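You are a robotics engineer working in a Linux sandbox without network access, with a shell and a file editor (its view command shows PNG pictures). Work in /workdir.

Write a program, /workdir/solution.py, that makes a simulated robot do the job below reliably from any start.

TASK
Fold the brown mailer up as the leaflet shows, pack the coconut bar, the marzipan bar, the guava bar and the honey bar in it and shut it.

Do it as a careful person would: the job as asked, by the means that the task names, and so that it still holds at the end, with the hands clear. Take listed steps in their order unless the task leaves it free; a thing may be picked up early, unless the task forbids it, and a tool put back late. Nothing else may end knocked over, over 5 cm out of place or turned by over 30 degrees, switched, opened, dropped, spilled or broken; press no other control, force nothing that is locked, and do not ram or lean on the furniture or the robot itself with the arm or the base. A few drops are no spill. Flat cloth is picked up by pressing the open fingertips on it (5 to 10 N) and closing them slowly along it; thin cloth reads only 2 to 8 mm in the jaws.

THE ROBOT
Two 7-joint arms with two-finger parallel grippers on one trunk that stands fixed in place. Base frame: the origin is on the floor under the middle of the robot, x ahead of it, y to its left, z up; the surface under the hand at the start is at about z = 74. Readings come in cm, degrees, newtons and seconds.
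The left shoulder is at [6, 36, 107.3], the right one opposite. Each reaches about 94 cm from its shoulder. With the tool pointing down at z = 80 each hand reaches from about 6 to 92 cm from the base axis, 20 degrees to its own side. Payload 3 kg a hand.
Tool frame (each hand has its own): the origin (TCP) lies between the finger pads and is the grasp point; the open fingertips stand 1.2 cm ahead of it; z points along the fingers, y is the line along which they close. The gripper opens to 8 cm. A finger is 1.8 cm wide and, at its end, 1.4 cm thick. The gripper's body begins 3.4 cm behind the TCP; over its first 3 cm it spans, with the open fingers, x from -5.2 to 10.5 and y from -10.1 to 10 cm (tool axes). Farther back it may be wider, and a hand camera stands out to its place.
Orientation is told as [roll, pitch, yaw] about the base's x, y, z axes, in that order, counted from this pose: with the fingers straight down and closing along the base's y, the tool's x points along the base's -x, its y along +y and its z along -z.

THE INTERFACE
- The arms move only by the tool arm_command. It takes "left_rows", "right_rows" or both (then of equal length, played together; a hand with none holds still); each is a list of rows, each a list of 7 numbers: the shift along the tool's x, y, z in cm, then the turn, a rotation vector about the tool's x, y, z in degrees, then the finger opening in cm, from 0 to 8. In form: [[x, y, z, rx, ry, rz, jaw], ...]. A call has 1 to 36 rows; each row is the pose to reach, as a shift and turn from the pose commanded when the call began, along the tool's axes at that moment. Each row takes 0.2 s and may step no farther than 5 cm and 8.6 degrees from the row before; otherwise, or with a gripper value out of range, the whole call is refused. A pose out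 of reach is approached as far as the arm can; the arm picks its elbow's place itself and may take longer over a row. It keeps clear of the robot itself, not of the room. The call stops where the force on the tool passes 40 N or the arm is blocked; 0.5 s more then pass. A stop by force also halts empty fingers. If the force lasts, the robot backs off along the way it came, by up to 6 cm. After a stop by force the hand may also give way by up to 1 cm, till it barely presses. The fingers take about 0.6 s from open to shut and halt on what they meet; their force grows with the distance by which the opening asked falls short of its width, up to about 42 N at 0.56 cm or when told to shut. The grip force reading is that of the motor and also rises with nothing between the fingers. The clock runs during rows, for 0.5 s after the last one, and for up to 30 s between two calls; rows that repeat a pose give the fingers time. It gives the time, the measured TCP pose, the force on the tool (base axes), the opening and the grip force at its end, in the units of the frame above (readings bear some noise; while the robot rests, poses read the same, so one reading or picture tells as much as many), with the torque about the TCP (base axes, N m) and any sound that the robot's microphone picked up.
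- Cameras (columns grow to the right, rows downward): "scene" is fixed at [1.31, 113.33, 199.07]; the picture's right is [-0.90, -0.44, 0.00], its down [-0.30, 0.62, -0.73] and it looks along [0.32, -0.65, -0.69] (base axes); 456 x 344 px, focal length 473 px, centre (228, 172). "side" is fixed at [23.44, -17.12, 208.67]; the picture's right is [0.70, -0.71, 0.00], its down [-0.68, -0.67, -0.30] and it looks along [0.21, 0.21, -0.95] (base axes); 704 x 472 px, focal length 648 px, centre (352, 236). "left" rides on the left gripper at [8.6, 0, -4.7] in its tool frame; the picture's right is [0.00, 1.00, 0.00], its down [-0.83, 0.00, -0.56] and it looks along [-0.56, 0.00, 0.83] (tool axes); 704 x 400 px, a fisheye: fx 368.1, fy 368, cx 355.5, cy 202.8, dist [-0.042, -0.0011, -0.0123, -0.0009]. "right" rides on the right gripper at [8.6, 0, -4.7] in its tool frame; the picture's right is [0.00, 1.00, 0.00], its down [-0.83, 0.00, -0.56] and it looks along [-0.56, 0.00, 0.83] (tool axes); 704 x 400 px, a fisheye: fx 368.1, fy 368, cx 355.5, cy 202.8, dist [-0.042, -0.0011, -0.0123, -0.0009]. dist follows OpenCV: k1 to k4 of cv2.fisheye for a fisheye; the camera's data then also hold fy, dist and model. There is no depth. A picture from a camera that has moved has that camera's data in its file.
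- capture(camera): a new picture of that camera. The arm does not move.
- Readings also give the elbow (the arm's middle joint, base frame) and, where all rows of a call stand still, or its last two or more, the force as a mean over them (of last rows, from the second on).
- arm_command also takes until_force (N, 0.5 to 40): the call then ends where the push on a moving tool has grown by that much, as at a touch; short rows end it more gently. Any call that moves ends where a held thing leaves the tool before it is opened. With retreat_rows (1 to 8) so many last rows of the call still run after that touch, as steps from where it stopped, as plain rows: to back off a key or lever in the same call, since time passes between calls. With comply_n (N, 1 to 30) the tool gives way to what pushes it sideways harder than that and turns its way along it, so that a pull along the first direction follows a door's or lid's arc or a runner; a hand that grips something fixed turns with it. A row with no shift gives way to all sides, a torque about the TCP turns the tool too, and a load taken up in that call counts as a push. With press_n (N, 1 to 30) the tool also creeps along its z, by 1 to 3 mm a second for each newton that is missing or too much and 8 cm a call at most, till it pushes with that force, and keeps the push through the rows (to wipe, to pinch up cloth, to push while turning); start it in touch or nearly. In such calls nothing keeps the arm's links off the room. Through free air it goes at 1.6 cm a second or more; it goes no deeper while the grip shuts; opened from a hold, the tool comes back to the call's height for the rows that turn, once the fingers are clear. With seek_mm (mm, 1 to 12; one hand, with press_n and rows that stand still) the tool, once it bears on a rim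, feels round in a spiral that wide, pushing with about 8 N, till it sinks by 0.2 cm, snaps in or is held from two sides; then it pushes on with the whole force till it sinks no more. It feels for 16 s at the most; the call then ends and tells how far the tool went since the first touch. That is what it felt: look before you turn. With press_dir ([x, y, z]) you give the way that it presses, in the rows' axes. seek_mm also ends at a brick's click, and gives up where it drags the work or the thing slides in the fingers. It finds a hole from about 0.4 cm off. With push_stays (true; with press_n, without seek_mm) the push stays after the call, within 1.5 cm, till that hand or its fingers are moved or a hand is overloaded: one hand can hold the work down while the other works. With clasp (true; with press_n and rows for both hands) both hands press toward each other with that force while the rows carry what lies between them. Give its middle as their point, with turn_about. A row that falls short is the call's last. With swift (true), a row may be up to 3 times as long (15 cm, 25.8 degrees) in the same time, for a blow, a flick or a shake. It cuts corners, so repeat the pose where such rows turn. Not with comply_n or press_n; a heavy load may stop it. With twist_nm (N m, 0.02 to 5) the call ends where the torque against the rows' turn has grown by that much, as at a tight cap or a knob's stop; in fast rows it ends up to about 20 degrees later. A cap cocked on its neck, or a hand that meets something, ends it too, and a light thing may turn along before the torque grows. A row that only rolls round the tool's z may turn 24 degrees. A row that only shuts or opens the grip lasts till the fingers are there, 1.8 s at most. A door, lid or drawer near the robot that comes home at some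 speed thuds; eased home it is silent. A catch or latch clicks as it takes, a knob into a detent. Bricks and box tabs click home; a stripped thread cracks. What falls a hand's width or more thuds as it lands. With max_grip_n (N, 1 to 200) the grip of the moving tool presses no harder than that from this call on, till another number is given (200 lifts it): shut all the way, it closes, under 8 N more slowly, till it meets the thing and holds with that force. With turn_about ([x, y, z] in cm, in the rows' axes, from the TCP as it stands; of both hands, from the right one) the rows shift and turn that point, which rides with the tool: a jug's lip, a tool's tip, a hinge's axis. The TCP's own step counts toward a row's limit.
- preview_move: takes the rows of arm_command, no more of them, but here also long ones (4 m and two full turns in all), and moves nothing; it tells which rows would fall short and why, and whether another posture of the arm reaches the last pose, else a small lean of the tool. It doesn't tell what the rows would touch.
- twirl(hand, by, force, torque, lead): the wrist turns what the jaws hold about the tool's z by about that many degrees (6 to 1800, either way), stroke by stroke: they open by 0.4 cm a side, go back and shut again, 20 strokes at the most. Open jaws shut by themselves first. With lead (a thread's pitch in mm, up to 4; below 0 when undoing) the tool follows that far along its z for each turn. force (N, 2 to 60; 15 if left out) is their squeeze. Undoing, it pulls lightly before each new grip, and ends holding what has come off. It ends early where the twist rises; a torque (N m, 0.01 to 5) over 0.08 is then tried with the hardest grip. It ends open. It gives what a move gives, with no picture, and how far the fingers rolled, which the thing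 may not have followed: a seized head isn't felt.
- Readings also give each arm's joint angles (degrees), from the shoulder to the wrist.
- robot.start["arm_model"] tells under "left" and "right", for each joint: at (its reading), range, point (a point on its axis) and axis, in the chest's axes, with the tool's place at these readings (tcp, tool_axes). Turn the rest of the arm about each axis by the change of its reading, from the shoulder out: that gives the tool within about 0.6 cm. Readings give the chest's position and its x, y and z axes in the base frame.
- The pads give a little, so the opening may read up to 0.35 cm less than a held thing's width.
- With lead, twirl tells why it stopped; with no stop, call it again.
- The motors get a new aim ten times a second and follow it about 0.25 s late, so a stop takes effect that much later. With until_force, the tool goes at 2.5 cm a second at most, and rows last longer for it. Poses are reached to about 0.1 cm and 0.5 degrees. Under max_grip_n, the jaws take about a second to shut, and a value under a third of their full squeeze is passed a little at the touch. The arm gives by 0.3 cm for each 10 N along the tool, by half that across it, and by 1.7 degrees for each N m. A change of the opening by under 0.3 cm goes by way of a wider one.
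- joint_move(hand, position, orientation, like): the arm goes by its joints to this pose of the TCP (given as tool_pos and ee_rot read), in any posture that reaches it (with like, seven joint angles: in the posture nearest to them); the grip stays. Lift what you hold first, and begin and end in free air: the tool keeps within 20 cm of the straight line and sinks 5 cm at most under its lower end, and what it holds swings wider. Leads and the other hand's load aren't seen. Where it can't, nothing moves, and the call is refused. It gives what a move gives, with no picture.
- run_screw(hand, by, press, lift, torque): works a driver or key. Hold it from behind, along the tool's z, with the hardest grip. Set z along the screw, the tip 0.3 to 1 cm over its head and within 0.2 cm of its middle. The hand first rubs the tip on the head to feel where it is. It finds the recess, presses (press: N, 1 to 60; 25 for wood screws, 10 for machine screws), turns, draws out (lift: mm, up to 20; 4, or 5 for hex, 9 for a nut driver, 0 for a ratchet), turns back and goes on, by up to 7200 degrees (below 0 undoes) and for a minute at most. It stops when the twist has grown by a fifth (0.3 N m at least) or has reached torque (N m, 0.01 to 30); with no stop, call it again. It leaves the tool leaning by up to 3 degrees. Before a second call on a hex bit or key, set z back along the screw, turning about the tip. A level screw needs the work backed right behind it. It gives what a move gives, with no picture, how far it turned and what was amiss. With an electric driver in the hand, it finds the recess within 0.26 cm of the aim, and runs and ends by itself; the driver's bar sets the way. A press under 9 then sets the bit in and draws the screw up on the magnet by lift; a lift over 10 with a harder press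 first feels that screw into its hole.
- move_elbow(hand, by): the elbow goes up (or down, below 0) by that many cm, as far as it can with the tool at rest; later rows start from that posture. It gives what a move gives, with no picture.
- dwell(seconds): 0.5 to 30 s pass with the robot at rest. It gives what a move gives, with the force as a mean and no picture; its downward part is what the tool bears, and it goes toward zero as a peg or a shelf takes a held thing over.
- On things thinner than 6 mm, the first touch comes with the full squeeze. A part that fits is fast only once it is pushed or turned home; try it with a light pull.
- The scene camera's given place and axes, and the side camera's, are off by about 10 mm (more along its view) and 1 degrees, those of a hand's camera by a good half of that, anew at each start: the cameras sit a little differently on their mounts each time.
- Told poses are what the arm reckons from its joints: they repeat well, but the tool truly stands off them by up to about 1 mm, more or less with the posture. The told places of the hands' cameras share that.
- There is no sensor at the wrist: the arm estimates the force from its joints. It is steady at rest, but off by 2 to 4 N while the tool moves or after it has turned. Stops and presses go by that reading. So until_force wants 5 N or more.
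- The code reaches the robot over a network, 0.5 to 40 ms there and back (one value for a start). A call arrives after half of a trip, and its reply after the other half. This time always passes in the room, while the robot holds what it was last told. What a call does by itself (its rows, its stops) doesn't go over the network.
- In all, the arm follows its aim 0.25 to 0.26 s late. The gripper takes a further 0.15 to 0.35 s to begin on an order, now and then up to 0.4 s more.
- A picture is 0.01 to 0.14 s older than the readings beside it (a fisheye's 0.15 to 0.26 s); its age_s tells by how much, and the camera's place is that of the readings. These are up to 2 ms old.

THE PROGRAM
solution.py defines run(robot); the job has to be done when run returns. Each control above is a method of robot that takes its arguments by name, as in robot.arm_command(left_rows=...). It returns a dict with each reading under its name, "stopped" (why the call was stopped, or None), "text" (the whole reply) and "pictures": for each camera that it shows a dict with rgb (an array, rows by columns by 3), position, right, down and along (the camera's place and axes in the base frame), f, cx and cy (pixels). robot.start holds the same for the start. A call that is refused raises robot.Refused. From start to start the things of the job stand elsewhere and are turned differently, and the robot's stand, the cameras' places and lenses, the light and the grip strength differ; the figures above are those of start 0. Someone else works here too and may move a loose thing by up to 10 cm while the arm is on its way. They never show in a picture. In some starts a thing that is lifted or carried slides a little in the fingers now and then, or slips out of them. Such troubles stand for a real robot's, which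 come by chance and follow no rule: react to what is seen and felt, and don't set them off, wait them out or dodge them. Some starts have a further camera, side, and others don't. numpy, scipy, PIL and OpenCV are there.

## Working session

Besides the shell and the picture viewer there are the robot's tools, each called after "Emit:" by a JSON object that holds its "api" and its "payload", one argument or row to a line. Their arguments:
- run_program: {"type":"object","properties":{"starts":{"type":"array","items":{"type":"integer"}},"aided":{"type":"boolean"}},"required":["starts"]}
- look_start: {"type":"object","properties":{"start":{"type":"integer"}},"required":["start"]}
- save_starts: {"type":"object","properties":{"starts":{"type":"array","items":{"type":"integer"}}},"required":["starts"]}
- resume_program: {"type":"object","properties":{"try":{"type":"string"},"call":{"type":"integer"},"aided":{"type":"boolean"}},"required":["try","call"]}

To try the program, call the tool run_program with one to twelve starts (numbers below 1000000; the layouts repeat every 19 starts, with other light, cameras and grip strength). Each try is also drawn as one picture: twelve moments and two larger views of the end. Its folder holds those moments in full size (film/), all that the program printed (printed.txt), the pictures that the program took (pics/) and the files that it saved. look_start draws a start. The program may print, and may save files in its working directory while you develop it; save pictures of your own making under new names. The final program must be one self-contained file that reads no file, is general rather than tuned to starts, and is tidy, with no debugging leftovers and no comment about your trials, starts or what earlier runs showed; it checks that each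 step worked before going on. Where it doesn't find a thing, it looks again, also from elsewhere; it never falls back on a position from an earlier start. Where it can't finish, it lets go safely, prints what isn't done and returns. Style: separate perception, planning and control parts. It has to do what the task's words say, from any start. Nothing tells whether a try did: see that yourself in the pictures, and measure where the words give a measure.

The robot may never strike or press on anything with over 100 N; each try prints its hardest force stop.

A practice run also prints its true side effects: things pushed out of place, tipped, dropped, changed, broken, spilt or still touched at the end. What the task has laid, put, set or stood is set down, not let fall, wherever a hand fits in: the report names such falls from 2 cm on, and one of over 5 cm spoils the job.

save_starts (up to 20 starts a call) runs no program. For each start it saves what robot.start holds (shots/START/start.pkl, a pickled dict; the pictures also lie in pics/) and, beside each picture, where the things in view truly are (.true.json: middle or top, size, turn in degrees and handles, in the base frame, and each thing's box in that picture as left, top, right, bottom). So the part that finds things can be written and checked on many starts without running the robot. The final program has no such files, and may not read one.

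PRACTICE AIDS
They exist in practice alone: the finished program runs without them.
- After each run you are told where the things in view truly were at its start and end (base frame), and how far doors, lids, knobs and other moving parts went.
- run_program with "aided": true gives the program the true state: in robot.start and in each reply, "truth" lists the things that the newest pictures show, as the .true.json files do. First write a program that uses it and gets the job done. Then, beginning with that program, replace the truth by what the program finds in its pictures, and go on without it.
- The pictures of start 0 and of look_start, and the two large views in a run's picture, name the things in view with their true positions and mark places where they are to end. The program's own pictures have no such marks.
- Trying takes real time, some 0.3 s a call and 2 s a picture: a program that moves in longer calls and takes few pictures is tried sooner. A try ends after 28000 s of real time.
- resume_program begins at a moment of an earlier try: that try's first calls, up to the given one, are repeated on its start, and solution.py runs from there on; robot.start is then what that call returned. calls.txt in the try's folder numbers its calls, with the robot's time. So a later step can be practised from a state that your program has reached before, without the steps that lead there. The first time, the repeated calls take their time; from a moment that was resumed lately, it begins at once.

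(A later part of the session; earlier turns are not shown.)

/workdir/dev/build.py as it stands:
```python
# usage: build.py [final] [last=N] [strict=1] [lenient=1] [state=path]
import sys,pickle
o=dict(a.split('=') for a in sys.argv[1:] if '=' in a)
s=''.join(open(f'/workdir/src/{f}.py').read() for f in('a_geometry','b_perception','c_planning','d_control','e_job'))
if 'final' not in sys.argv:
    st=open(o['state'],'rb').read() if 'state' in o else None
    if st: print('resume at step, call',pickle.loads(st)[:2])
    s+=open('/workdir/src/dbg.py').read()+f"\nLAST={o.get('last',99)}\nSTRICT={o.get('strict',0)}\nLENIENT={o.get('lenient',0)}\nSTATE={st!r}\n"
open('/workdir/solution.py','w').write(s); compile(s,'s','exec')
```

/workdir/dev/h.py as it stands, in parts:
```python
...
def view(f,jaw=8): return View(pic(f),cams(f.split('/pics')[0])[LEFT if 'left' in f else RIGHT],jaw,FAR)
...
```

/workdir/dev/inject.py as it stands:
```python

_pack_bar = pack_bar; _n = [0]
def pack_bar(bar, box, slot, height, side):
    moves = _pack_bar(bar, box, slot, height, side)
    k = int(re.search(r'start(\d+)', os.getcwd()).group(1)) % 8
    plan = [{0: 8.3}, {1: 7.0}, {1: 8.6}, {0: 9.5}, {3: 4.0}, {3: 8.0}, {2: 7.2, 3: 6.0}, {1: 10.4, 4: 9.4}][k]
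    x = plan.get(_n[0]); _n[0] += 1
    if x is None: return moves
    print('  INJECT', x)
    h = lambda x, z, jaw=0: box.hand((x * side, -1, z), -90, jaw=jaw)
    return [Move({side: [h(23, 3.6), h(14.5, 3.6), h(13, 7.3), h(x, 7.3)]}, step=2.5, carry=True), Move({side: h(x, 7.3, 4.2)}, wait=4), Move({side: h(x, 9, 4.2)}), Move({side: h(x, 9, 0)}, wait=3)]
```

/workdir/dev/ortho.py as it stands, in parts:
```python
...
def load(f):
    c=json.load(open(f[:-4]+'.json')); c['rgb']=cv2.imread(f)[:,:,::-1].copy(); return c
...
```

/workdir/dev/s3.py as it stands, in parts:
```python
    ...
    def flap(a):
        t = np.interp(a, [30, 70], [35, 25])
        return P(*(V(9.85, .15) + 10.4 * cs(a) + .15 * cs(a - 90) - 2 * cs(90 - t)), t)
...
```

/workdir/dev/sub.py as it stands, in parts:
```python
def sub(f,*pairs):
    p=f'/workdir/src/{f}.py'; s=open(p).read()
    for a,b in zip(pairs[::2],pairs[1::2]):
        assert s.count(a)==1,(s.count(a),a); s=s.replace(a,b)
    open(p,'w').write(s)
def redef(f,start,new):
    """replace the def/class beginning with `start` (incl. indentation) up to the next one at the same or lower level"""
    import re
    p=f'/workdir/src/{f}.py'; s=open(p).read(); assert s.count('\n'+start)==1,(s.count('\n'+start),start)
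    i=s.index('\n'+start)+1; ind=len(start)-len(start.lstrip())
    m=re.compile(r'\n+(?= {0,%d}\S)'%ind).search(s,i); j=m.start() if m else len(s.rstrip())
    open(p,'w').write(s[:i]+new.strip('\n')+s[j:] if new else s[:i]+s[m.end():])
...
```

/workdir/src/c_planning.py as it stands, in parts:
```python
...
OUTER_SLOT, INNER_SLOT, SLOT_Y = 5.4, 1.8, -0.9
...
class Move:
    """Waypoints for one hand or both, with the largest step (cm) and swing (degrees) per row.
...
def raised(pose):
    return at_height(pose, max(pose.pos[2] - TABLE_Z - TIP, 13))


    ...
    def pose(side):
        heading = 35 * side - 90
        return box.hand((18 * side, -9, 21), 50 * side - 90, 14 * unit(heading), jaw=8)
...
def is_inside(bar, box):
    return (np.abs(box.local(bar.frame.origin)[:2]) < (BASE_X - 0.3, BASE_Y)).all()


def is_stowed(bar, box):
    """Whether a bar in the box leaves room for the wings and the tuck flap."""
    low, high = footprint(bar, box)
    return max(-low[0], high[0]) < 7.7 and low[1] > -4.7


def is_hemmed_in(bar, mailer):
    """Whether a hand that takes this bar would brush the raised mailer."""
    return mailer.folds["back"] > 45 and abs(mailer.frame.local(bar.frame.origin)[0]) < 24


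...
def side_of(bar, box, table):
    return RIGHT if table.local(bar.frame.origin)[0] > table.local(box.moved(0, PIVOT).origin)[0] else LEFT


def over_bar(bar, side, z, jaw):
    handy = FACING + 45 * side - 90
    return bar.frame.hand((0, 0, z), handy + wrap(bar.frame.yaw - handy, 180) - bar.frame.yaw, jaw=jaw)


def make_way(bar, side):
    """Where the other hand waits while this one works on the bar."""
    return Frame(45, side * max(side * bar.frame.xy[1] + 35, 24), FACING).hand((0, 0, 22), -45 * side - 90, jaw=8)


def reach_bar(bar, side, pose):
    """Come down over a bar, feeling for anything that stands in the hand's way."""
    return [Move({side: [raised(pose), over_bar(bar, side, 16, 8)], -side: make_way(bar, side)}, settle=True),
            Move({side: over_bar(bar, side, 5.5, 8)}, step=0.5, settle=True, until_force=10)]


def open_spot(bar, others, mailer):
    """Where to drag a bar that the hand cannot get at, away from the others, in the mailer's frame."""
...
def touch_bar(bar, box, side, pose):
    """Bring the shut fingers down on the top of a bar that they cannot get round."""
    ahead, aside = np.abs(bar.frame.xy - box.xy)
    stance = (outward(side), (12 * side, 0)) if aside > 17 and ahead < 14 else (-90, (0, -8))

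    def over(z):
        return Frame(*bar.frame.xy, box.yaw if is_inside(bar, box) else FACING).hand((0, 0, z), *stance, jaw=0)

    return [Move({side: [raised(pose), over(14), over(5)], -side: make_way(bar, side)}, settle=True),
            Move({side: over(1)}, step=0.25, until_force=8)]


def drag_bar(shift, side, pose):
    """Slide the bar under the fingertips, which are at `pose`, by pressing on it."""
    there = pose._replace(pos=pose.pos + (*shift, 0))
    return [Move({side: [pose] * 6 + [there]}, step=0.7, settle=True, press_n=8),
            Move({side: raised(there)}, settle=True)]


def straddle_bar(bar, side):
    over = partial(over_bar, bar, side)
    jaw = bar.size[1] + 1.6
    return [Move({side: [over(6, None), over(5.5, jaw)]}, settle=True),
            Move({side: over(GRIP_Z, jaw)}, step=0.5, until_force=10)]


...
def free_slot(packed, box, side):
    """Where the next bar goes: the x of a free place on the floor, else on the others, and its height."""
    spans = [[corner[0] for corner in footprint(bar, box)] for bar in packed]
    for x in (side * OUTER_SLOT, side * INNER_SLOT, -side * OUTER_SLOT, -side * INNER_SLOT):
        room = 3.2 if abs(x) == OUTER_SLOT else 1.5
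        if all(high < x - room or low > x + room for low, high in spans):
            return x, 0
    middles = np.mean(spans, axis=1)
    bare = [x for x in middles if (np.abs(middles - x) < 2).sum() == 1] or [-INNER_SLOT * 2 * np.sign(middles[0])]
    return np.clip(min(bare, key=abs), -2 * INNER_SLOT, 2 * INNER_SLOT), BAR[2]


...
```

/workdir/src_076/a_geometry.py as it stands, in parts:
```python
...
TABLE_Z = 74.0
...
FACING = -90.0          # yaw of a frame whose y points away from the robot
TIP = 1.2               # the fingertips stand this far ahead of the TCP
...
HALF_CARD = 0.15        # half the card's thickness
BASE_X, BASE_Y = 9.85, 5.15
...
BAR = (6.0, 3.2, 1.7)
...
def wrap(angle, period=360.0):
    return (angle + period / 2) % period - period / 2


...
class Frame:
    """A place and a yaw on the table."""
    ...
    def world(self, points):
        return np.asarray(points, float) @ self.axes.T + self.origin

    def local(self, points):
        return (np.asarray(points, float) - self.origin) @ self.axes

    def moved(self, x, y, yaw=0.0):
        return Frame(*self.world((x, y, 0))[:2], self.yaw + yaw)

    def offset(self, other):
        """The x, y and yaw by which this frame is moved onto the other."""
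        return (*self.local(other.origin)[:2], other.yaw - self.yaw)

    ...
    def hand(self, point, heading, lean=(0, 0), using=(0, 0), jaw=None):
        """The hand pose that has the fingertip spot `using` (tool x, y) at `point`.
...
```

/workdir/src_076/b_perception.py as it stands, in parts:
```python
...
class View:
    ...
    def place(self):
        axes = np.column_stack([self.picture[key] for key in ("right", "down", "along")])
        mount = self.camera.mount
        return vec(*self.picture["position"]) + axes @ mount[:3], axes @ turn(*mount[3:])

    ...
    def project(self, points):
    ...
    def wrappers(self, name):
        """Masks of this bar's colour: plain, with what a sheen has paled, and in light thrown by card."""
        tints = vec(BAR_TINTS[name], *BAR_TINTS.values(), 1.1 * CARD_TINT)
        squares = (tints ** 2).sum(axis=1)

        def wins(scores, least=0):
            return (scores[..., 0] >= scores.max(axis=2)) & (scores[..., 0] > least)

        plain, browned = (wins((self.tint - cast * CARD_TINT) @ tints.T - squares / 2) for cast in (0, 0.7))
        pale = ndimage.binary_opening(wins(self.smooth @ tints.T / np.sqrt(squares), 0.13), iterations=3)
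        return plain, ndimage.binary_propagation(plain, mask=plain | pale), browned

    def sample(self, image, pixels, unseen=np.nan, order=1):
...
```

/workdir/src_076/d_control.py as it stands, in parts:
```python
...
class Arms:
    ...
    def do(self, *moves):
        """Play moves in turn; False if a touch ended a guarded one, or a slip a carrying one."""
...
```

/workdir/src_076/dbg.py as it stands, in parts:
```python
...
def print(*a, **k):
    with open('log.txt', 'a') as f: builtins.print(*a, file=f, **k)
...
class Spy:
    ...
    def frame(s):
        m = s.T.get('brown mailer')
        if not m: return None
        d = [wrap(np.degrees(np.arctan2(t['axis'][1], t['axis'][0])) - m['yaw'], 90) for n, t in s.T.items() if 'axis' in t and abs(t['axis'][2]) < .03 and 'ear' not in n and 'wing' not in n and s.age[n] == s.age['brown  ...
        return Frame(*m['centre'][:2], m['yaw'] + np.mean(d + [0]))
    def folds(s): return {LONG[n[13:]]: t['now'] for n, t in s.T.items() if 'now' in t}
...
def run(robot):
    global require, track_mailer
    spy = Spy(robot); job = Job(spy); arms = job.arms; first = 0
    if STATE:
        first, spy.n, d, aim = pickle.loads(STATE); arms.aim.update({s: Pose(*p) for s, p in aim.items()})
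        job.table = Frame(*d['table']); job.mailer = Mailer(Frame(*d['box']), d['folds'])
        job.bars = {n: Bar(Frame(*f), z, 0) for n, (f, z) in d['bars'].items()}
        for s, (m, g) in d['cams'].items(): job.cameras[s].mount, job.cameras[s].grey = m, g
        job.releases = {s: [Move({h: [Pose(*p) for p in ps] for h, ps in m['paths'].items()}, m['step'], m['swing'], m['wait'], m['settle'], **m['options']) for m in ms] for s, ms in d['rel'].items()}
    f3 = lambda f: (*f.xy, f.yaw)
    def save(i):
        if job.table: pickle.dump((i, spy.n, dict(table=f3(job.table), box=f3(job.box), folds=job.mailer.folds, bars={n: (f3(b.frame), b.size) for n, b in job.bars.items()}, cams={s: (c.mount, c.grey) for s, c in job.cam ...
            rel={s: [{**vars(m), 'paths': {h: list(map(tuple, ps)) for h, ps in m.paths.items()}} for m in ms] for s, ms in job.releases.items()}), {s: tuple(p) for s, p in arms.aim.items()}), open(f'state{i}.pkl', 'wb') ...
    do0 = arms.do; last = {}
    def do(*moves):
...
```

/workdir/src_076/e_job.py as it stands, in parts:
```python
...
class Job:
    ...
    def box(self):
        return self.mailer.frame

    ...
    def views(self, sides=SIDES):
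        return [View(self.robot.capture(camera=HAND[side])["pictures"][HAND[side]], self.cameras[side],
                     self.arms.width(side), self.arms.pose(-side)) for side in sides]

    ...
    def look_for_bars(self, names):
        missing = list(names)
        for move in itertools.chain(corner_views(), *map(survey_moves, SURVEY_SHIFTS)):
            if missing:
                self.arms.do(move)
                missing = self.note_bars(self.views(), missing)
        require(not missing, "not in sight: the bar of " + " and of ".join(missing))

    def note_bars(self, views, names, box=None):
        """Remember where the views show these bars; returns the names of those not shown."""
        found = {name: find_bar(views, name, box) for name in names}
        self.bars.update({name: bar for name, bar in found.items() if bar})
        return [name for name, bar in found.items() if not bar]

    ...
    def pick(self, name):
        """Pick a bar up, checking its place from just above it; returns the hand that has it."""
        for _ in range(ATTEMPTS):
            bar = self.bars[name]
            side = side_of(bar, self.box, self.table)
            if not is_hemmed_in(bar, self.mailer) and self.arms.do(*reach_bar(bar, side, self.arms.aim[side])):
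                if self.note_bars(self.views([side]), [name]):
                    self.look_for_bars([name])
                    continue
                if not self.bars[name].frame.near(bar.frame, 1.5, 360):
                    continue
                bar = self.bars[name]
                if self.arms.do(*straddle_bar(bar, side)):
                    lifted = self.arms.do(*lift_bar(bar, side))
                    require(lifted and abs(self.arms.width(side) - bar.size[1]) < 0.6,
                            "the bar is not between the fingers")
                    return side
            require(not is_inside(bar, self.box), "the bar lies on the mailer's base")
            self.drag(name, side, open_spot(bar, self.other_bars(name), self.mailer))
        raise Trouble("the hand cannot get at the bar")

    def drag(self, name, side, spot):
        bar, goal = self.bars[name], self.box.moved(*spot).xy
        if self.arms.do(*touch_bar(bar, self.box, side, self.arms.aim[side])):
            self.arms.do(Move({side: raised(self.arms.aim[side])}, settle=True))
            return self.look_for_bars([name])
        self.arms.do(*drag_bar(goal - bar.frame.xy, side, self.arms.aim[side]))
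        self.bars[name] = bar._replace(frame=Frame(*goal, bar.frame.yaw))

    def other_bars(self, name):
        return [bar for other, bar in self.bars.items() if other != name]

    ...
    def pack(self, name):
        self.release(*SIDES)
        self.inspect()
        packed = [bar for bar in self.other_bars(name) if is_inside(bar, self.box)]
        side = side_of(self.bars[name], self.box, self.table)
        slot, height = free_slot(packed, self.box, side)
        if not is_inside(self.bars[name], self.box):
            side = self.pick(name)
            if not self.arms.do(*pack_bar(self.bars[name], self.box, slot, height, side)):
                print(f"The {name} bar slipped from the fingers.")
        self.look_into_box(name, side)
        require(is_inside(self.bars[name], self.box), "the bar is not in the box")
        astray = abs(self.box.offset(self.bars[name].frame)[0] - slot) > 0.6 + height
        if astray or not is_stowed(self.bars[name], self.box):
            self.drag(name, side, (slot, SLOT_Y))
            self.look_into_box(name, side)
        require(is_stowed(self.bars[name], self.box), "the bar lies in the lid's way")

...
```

```bash
cd /workdir && sed -n '7,16p;240,306p' src/b_perception.py; grep -n "^Bar\|^BAR\|SLOT.* = " src/*.py; grep -n -A8 "^def view_into" src/c_planning.py; P=runs/082_start237/pics; python3 dev/mont.py /tmp/a.png 2 600 $P/602_right.png $P/605_right.png
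```

```text
# Tints are (log red/green, log green/blue), counted from the grey of the table.
CARD_TINT = vec(0.22, 0.32)
BAR_TINTS = {"coconut": vec(0.55, -0.18), "marzipan": vec(-0.3, 0.45),
             "guava": vec(0.9, 0.25), "honey": vec(0.24, 1.0)}
BAR_HUES = {"coconut": -27, "marzipan": 135, "guava": 11, "honey": 82}
MOUNT_SPREAD = vec(0.5, 0.5, 1.0, 0.6, 0.6, 0.6)
# Blocks round a hand's fingers, body, camera and wrist: their spans along the tool's axes.
HAND_BLOCKS = (((-1.2, 1.2), (-2.8, 2.8), (-3.4, TIP)), ((-3, 3), (-10.4, 10.4), (-11, -3.2)),
               ((-5.4, 10.8), (-3, 3), (-11, -3.2)), ((-5.5, 5.5), (-5.5, 5.5), (-28, -10)))

Bar = namedtuple("Bar", "frame size misfit")
BEARINGS = unit(np.arange(0, 360, 10))


def fit_block(outline, eye, shaded):
    """The bar whose silhouette, cast from `eye` on the level of a bar's top, is `outline`.

    It may lie flat or on its side; of one in the shade of the box only the top shows.
    """
    def misses(values, size, levels):
        corners = Frame(*values[:3]).world(list(itertools.product(*np.outer(size[:2], (-0.5, 0.5)), levels)))
        cast = eye[:2] + (corners - eye)[:, :2] * (TABLE_Z + BAR[2] - eye[2]) / (corners - eye)[:, 2:]
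        return np.r_[(cast @ BEARINGS).max(axis=0) + values[3] - (outline @ BEARINGS).max(axis=0), 3 * values[3]]

    flat, on_side = vec(*BAR), vec(BAR[0], BAR[2], BAR[1])
    shapes = [(flat, (0, flat[2]), 1), (on_side, (0, on_side[2]), 1.5)]
    if shaded:
        shapes.append((flat, [flat[2] + 2 * HALF_CARD], 1))
    found = []
    for (size, levels, doubt), yaw in itertools.product(shapes, (0, 60, 120)):
        fit = least_squares(misses, [*outline.mean(axis=0), yaw, 0], args=(size, levels),
                            x_scale=[1, 1, 20, 1], max_nfev=12)
        found.append(Bar(Frame(*fit.x[:3]), size, doubt * np.sqrt(np.mean(fit.fun ** 2))))
    return min(found, key=lambda bar: bar.misfit)


def find_bars(view, mask, shaded):
    """Bars fitted to each patch of the mask that the view shows in full."""
    labels, _ = ndimage.label(ndimage.binary_opening(mask & view.lit) if shaded else mask)
    cut_off = np.unique(labels[ndimage.binary_dilation(~view.usable, iterations=4, border_value=1)])
    areas = np.bincount(labels.ravel())
    blobs = [(view.cast(np.argwhere(labels == label)[:, ::-1], TABLE_Z + BAR[2]), label in cut_off)
             for label in np.argsort(-areas[1:])[:8] + 1 if areas[label] > 40]
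    found = []
    for seed, _ in blobs[:4]:
        parts = [blob for blob in blobs if np.linalg.norm(blob[0].mean(axis=0) - seed.mean(axis=0)) < 4]
        if not any(cut for _, cut in parts):
            outline = cv2.convexHull(np.concatenate([part for part, _ in parts]).astype(np.float32))
            found.append(fit_block(outline[:, 0].astype(float), view.place()[0], shaded))
    return found


def wrapper_contrast(view, bar):
    """The tint of a bar's top against its white label, if that is up; this cancels light thrown by card."""
    def colours(length, across):
        spots = grid(np.linspace(-length, length, 15), across, 1).reshape(-1, 3) * bar.size
        pixels = view.project(bar.frame.world(spots))
        layers = view.tint[..., 0], view.tint[..., 1], view.picture["rgb"][..., 1]
        return np.column_stack([view.sample(layer, pixels, 0, 0) for layer in layers])

    wrapper = np.median(colours(0.4, [-0.4, -0.36, 0.36, 0.4])[:, :2], axis=0)
    middle = colours(0.3, np.linspace(-0.22, 0.22, 7))
    label = np.median(middle[middle[:, 2] >= np.percentile(middle[:, 2], 65), :2], axis=0)
    return wrapper - label if np.linalg.norm(wrapper - label) > 0.2 else wrapper


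def find_bar(views, name, box=None):
    """The best sighting of a bar. With `box` it is sought in or next to that, where a rough outline will do."""
    found = []
    for view in views:
        for bar in itertools.chain(*[find_bars(view, mask, bool(box)) for mask in view.wrappers(name)]):
            contrast = wrapper_contrast(view, bar)
            alike = abs(wrap(np.degrees(np.arctan2(*contrast[::-1])) - BAR_HUES[name])) < 22
            near = not box or bar.frame.near(box, 20, 360)
            if alike and near and bar.misfit < (0.5 if box and np.linalg.norm(contrast) > 0.5 else 0.27):
                found.append(bar)
    return min(found, key=lambda bar: bar.misfit, default=None)
src/a_geometry.py:35:BAR = (6.0, 3.2, 1.7)
src/b_perception.py:9:BAR_TINTS = {"coconut": vec(0.55, -0.18), "marzipan": vec(-0.3, 0.45),
src/b_perception.py:11:BAR_HUES = {"coconut": -27, "marzipan": 135, "guava": 11, "honey": 82}
src/b_perception.py:240:Bar = namedtuple("Bar", "frame size misfit")
src/c_planning.py:14:OUTER_SLOT, INNER_SLOT, SLOT_Y = 5.4, 1.8, -0.9
src/c_planning.py:15:BAR_GRIP_N, FULL_GRIP_N = 12, 200
86:def view_into(box, side, pose):
87-    """Look straight down over a side wall, so that it hides nothing in the box or beside it."""
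88-    return Move({side: [raised(pose), box.hand((9 * side, 0.5, 15), -90, jaw=8)]}, settle=True, wait=4,
89-                max_grip_n=FULL_GRIP_N)
90-
91-
92-def rest_pose(side):
93-    return Frame(45, 0, FACING).hand((24 * side, 0, 26), outward(side))
94-
```

View /tmp/a.png

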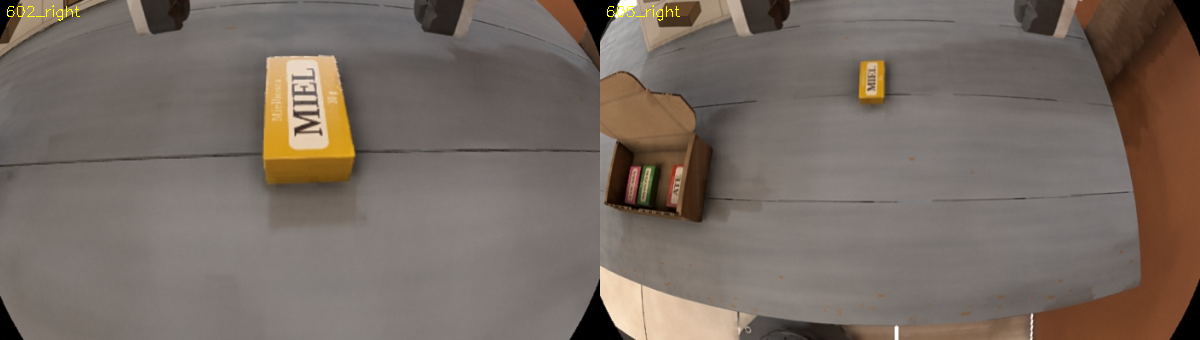

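```bash
cd /workdir && sed -n '25,36p' src/a_geometry.py; grep -n -A14 "def hand" src/a_geometry.py; grep -n -A3 "^def raised\|^def at_height" src/c_planning.py; python3 - <<'E'
exec(open('dev/sub.py').read())
sub(B,'''"""Masks of this bar's colour: plain, with what a sheen has paled, and in light thrown by card."""''',
'''"""Masks of this bar's colour: plain, in light thrown by card, and grown over what a sheen has paled."""''',
'''        return plain, ndimage.binary_propagation(plain, mask=plain | pale), browned
''','''        tinted = ndimage.binary_opening(self.smooth @ tints[0] / np.sqrt(squares[0]) > 0.15, iterations=3)
        return plain, browned, *(ndimage.binary_propagation(plain, mask=plain | more) for more in (pale, tinted))
''',
'''Bar = namedtuple("Bar", "frame size misfit")''','''# `perch` is the height of the wall that a bar has come to rest on, else 0.
Bar = namedtuple("Bar", "frame size misfit perch")''',
'''def find_bars(view, mask, shaded):''','''def find_bars(view, mask, box):''',
'''ndimage.binary_opening(mask & view.lit) if shaded else mask''','''ndimage.binary_opening(mask & view.lit) if box else mask''',
'''view.place()[0], shaded))''','''view.place()[0], box))''',
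'''find_bars(view, mask, bool(box))''','''find_bars(view, mask, box)''',
'''view.project(bar.frame.world(spots))''','''view.project(bar.frame.world(spots + (0, 0, bar.perch)))''',
'''def fit_block(outline, eye, shaded):''','''def fit_block(outline, eye, box):''',
'''    It may lie flat or on its side; of one in the shade of the box only the top shows.
''','''    It may lie flat or on its side. With `box` it may also lie in that one's shade,
    where only its top shows, or on one of its side walls.
''',
'''    shapes = [(flat, (0, flat[2]), 1), (on_side, (0, on_side[2]), 1.5)]
    if shaded:
        shapes.append((flat, [flat[2] + 2 * HALF_CARD], 1))
    found = []
    for (size, levels, doubt), yaw in''','''    shapes = [(flat, (0, flat[2]), 0, 1), (on_side, (0, on_side[2]), 0, 1.5)]
    if box:
        shapes += [(flat, [flat[2] + 2 * HALF_CARD], 0, 1), (flat, (RIM_Z, RIM_Z + flat[2]), RIM_Z, 1)]
    found = []
    for (size, levels, perch, doubt), yaw in''',
'''        found.append(Bar(Frame(*fit.x[:3]), size, doubt * np.sqrt(np.mean(fit.fun ** 2))))
''','''        frame = Frame(*fit.x[:3])
        if not perch or abs(abs(box.local(frame.origin)[0]) - RIM_X) < 0.8:
            found.append(Bar(frame, size, doubt * np.sqrt(np.mean(fit.fun ** 2)), perch))
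''')
sub(A,'BAR = (6.0, 3.2, 1.7)','RIM_X, RIM_Z = 9.5, 5.25\nBAR = (6.0, 3.2, 1.7)')
sub(C,'''    return (np.abs(box.local(bar.frame.origin)[:2]) < (BASE_X - 0.3, BASE_Y)).all()''','''    return not bar.perch and (np.abs(box.local(bar.frame.origin)[:2]) < (RIM_X, BASE_Y)).all()''',
'''leaves room for the wings and the tuck flap."""''','''leaves room for the lid's wings."""''',
''' < 7.7 and low[1] > -4.7''',''' < 7.7''',
'''    return mailer.folds["back"] > 45 and abs(''','''    return not bar.perch and mailer.folds["back"] > 45 and abs(''',
'''    return bar.frame.hand((0, 0, z), handy + wrap(bar.frame.yaw - handy, 180) - bar.frame.yaw, jaw=jaw)''',
'''    spin = handy + wrap(bar.frame.yaw - handy, 180) - bar.frame.yaw
    return bar.frame.hand((0, 0, z + bar.perch), spin, jaw=jaw)''',
'''Frame(*bar.frame.xy, box.yaw if is_inside(bar, box) else FACING).hand''','''Frame(*bar.frame.xy, FACING).hand''',
'''[raised(pose), over(14), over(5)]''','''[raised(pose), over(14), over(8)]''',
'''    bare = [x for x in middles if (np.abs(middles - x) < 2).sum() == 1] or [-INNER_SLOT * 2 * np.sign(middles[0])]
    return np.clip(min(bare, key=abs), -2 * INNER_SLOT, 2 * INNER_SLOT), BAR[2]''',
'''    bare = [x for x, bar in zip(middles, packed) if bar.size[2] == BAR[2] and (np.abs(middles - x) < 2.8).sum() == 1]
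    x = min(bare, key=abs, default=-OUTER_SLOT * np.sign(middles.mean()))
    return np.clip(x, -OUTER_SLOT + 0.8, OUTER_SLOT - 0.8), BAR[2]''')
redef(C,'def drag_bar','''def drag_bar(shift, side, pose, jaw=0):
    """Slide the bar under the fingertips, which are at `pose`, by pressing on it."""
    there = pose._replace(pos=pose.pos + (*shift, 0), jaw=jaw)
    return [Move({side: [pose] * 6 + [there]}, step=0.7, wait=4, settle=True, press_n=8),
            Move({side: raised(there)}, settle=True)]


def touch_by_wall(bar, box, side, pose):
    """Bring the shut fingers down along the inside of a side wall, on a bar that lies against it."""
    y = np.clip(box.local(bar.frame.origin)[1], -3, SLOT_Y)

    def over(x, z):
        return box.hand((x * side, y, z), -90, (-13 * side, 0), jaw=0)

    return [Move({side: [raised(pose), over(7, 14), over(7, 7)], -side: make_way(bar, side)}, settle=True),
            Move({side: [over(7, 4.7), over(7.6, 4.1), over(7.6, 1.5)]}, step=0.25, until_force=8)]


def pry_from_wall(box, side, pose):
    """Open the jaws: one finger takes the bar inward, and the other keeps the box from following.

    A bar that stands nearly as high as the wall is tipped over instead.
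    """
    shift, jaw = (3, 0) if pose.pos[2] - TIP - TABLE_Z > RIM_Z - 0.8 else (1.1, 2.2)
    return drag_bar(-side * shift * box.axes[:2, 0], side, pose, jaw)
''')
sub(E,'''                if self.note_bars(self.views([side]), [name]):
                    self.look_for_bars([name])
                    continue
''','''                unseen = self.note_bars(self.views([side]), [name], self.box if bar.perch else None)
                self.look_for_bars(unseen)
''','''                if self.arms.do(*straddle_bar(bar, side)):
''','''                way_back = reach_bar(bar, side, self.arms.aim[side]) if unseen else []
                if self.arms.do(*way_back, *straddle_bar(bar, side)):
''','''            self.drag(name, side, open_spot(bar, self.other_bars(name), self.mailer))''','''            self.drag_clear(name, side)''',
'''    def drag(self, name, side, spot):
        bar, goal = self.bars[name], self.box.moved(*spot).xy
''','''    def drag_clear(self, name, side):
        bar = self.bars[name]
        goal = self.box.moved(*open_spot(bar, self.other_bars(name), self.mailer)).xy
''','''        packed = [bar for bar in self.other_bars(name) if is_inside(bar, self.box)]
        side = side_of(self.bars[name], self.box, self.table)
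        slot, height = free_slot(packed, self.box, side)
        if not is_inside(self.bars[name], self.box):
            side = self.pick(name)
''','''        side = side_of(self.bars[name], self.box, self.table)
        if not is_inside(self.bars[name], self.box):
            side = self.pick(name)
            packed = [bar for bar in self.other_bars(name) if is_inside(bar, self.box)]
            slot, height = free_slot(packed, self.box, side)
''','''        astray = abs(self.box.offset(self.bars[name].frame)[0] - slot) > 0.6 + height
        if astray or not is_stowed(self.bars[name], self.box):
            self.drag(name, side, (slot, SLOT_Y))
''','''        if not is_stowed(self.bars[name], self.box):
            side = side_of(self.bars[name], self.box, self.table)
            self.arms.do(*touch_by_wall(self.bars[name], self.box, side, self.arms.aim[side]))
            self.arms.do(*pry_from_wall(self.box, side, self.arms.aim[side]))
''')
sub('dbg','Bar(Frame(*f), z, 0)','Bar(Frame(*f), z, 0, 0)')
E
awk 'length>118 {print FILENAME": "FNR}' src/[a-e]_*.py; cat dev/bt3.py | head -30
```

```text
TABLE_Z = 74.0
STAND_X = 17.0          # the robot's stand, level with the table, ends here
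FACING = -90.0          # yaw of a frame whose y points away from the robot
TIP = 1.2               # the fingertips stand this far ahead of the TCP
FINGER = 1.4            # a fingertip's thickness
HALF_FINGER = 0.9       # half its width
HALF_CARD = 0.15        # half the card's thickness
BASE_X, BASE_Y = 9.85, 5.15
WALL = 4.88             # from a wall's foot to its top crease
LID = 9.72
BAR = (6.0, 3.2, 1.7)

96:    def hand(self, point, heading, lean=(0, 0), using=(0, 0), jaw=None):
97-        """The hand pose that has the fingertip spot `using` (tool x, y) at `point`.
98-
99-        `heading` is the direction from the fingers to the camera, and `lean` tips the
100-        wrist toward this frame's x and y. A jaw of None stays as it is.
101-        """
102-        rot = self.axes @ turn(-lean[1], lean[0], 0) @ turn(0, 0, heading) @ np.diag([1.0, -1, -1])
103-        return Pose(self.world(point) - rot @ vec(*using, TIP), rot, jaw)
104-
105-    def corner(self, point, heading, lean):
106-        """The pose of a shut hand that has the lowest corner of its fingertips at `point`."""
107-        downhill = -np.sign(self.hand(point, heading, lean).rot[2, :2])
108-        return self.hand(point, heading, lean, downhill * (HALF_FINGER, FINGER), 0)
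109-
110-
46:def at_height(pose, z):
47-    return pose._replace(pos=vec(*pose.pos[:2], TABLE_Z + TIP + z))
48-
49-
50:def raised(pose):
51-    return at_height(pose, max(pose.pos[2] - TABLE_Z - TIP, 13))
52-
53-
import pickle,sys,numpy as np
np.set_printoptions(precision=2,suppress=True,linewidth=200)
SL=dict(coconut=-5.5,marzipan=-1.8,guava=5.6,honey=1.9)
for f in sys.argv[1:]:
    D=pickle.load(open(f,'rb')); print(f)
    C={k[1]:v for k,v in D.items() if k[0]=='close'}; a=np.array([x for v in C.values() for x in v.values()])
    print(' close',len(C),'none',[k[14:].replace('/pics','') for k,v in C.items() if not v][:6],sum(not v for v in C.values()),'side',(a[:,3]<3).sum(),'misfit',np.percentile(a[:,4],[50,90,100]))
    for n,h in (('coconut','left'),('marzipan','left'),('guava','right'),('honey','right'),('coconut','right'),('marzipan','right')):
        B={k[1]:v for k,v in D.items() if k[0]=='box' and h in k[1]}; a=np.array([v[n] for v in B.values() if n in v]); ok=abs(a[:,0]-SL[n])<1.5
        print(' box',n,h,len(B),len(a),'far',(~ok).sum(),'side',(a[:,3]<3).sum(),'dx',np.percentile(a[ok,0]-SL[n],[0,10,50,90,100]),'y',np.percentile(a[ok,1],[0,50,100]),'yaw',np.percentile(abs(a[ok,2]),[90,100]),'misfit',np.percentile(a[ok,4],[50,90,100]))
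```

```bash
cd /workdir; cat dev/bt2.py; nproc; ls /tmp/*.pkl dev/*.pkl 2>/dev/null
```

```text
# bar finder on close views and box views: bt2.py out.pkl batches...
exec(open('/workdir/dev/h.py').read())
import re,multiprocessing
def one(R):
    out={}
    for f in sorted(f for f in glob.glob(R+'/pics/*.png') if re.search('left|right',f))[8:]:
        p=json.load(open(f[:-4]+'.json')); x,y,z=p['position']; al=vec(*p['along'])
        if abs(z-85.4)<.25 and abs(al[2]+.826)<.02:
            v=view(f); tcp=vec(x,y)+8.6*al[:2]/np.linalg.norm(al[:2]); r={}
            for n in (('coconut','marzipan') if 'left' in f else ('guava','honey')):
                b=find_bar([v],n)
                if b and np.linalg.norm(b.frame.xy-tcp)<4: r[n]=(*(b.frame.xy-tcp),wrap(b.frame.yaw-np.degrees(np.arctan2(al[1],al[0])),180),b.size[1],b.misfit)
            out['close',f]=r
        if abs(z-94.9)<.25 and al[0]>.5 and 6<abs(y)<12:
            v=view(f); s=LEFT if 'left' in f else RIGHT; box=Frame(x,y,np.degrees(np.arctan2(al[1],al[0]))-90).moved(-9*s,8.1); r={}
            for n in BAR_TINTS:
                b=find_bar([v],n,box)
                if b: r[n]=(*box.local(b.frame.origin)[:2],wrap(b.frame.yaw-box.yaw-90,180),b.size[1],b.misfit)
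            out['box',f]=r
    return out
with multiprocessing.Pool() as p: res=p.map(one,sorted(sum([glob.glob(f'/workdir/runs/{b}_*') for b in sys.argv[2:]],[])))
pickle.dump({k:v for r in res for k,v in r.items()},open(sys.argv[1],'wb'))
2
/tmp/new.pkl
/tmp/old.pkl
/tmp/st.pkl
```

```bash
cd /workdir && sed -i 's/b.size\[1\],b.misfit)$/b.size[1],b.misfit,b.perch)/' dev/bt2.py && time OMP_NUM_THREADS=1 python3 dev/bt2.py /tmp/n2.pkl 076 077 && python3 dev/bt3.py /tmp/n2.pkl && python3 -c "
import pickle
D=pickle.load(open('/tmp/n2.pkl','rb'))
print('perched',[(k[1][14:],n) for k,v in D.items() for n,x in v.items() if x[-1]])"
```

```text
/tmp/n2.pkl
 close 126 none ['076_start1026/312_left.png', '076_start1027/306_left.png', '076_start1029/022_left.png', '076_start1029/026_left.png', '077_start1040/038_left.png', '077_start1041/031_left.png'] 8 side 0 misfit [0.07 0.15 0.26]
 box coconut left 76 76 far 0 side 0 dx [-0.52 -0.35  0.06  0.69  1.07] y [-2.11 -0.91  0.16] yaw [1.45 2.71] misfit [0.07 0.11 0.16]
 box marzipan left 76 38 far 0 side 0 dx [-0.71 -0.28  0.03  0.83  1.14] y [-2.11 -0.79  0.31] yaw [1.98 3.11] misfit [0.07 0.13 0.29]
 box guava right 82 80 far 0 side 0 dx [-0.6  -0.3   0.01  0.3   0.57] y [-1.95 -0.73  0.25] yaw [1.86 4.03] misfit [0.06 0.11 0.14]
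 box honey right 82 40 far 2 side 0 dx [-0.7  -0.49 -0.15  0.34  0.71] y [-2.03 -0.82 -0.02] yaw [1.95 2.72] misfit [0.07 0.09 0.11]
 box coconut right 82 82 far 0 side 0 dx [-1.28 -0.69 -0.18  0.43  1.02] y [-2.13 -0.9   0.77] yaw [2.58 4.78] misfit [0.07 0.12 0.14]
 box marzipan right 82 82 far 0 side 0 dx [-1.04 -0.49 -0.14  0.46  0.95] y [-2.05 -0.8   0.44] yaw [1.72 2.78] misfit [0.04 0.1  0.16]
perched []
real	2m17.514s
user	4m20.901s
sys	0m4.964s
```

```bash
cd /workdir && OMP_NUM_THREADS=1 python3 dev/bt2.py /tmp/n3.pkl 082 && python3 -c "
import pickle,numpy as np
D=pickle.load(open('/tmp/n3.pkl','rb'))
print('237 close none',sum(not v for k,v in D.items() if k[0]=='close' and '237' in k[1][:28]),[np.round(v['honey'],2).tolist() for k,v in D.items() if 'start237/pics/602' in k[1]])
print('perched',[(k[1][23:],n,np.round(x,1).tolist()) for k,v in D.items() for n,x in v.items() if x[-1]])"; python3 dev/build.py last=18 && cat dev/inject.py >> solution.py
```

```text
237 close none 0 [[-0.15, -0.14, 3.0, 3.2, 0.08, 0.0]]
perched [('235/pics/330_left.png', 'coconut', [-9.3, -1.1, 0.7, 3.2, 0.1, 5.2]), ('235/pics/332_left.png', 'coconut', [-9.3, -1.1, 0.6, 3.2, 0.1, 5.2]), ('239/pics/366_right.png', 'honey', [9.3, -0.9, 1.6, 3.2, 0.1, 5.2]), ('239/pics/367_right.png', 'honey', [9.3, -0.9, 1.7, 3.2, 0.1, 5.2])]
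```

```bash
cd /workdir && sed -i 's/{3: 4.0}/{0: 4.3}/; s/{1: 10.4, 4: 9.4}/{1: 0.3, 2: 4.0}/' dev/inject.py && python3 dev/build.py last=18 && cat dev/inject.py >> solution.py; cat > dev/inj.sh <<'E'
for d in /workdir/runs/$1_*; do echo "## ${d##*start}"; grep -E "INJECT|Could|GAVE|TROU|slipped|Error|== end" $d/log.txt | cut -c1-130 | uniq -c | sed 's/^ *//' ; grep "  bars " $d/log.txt | tail -1; done
E
```

```text
(no output)
```

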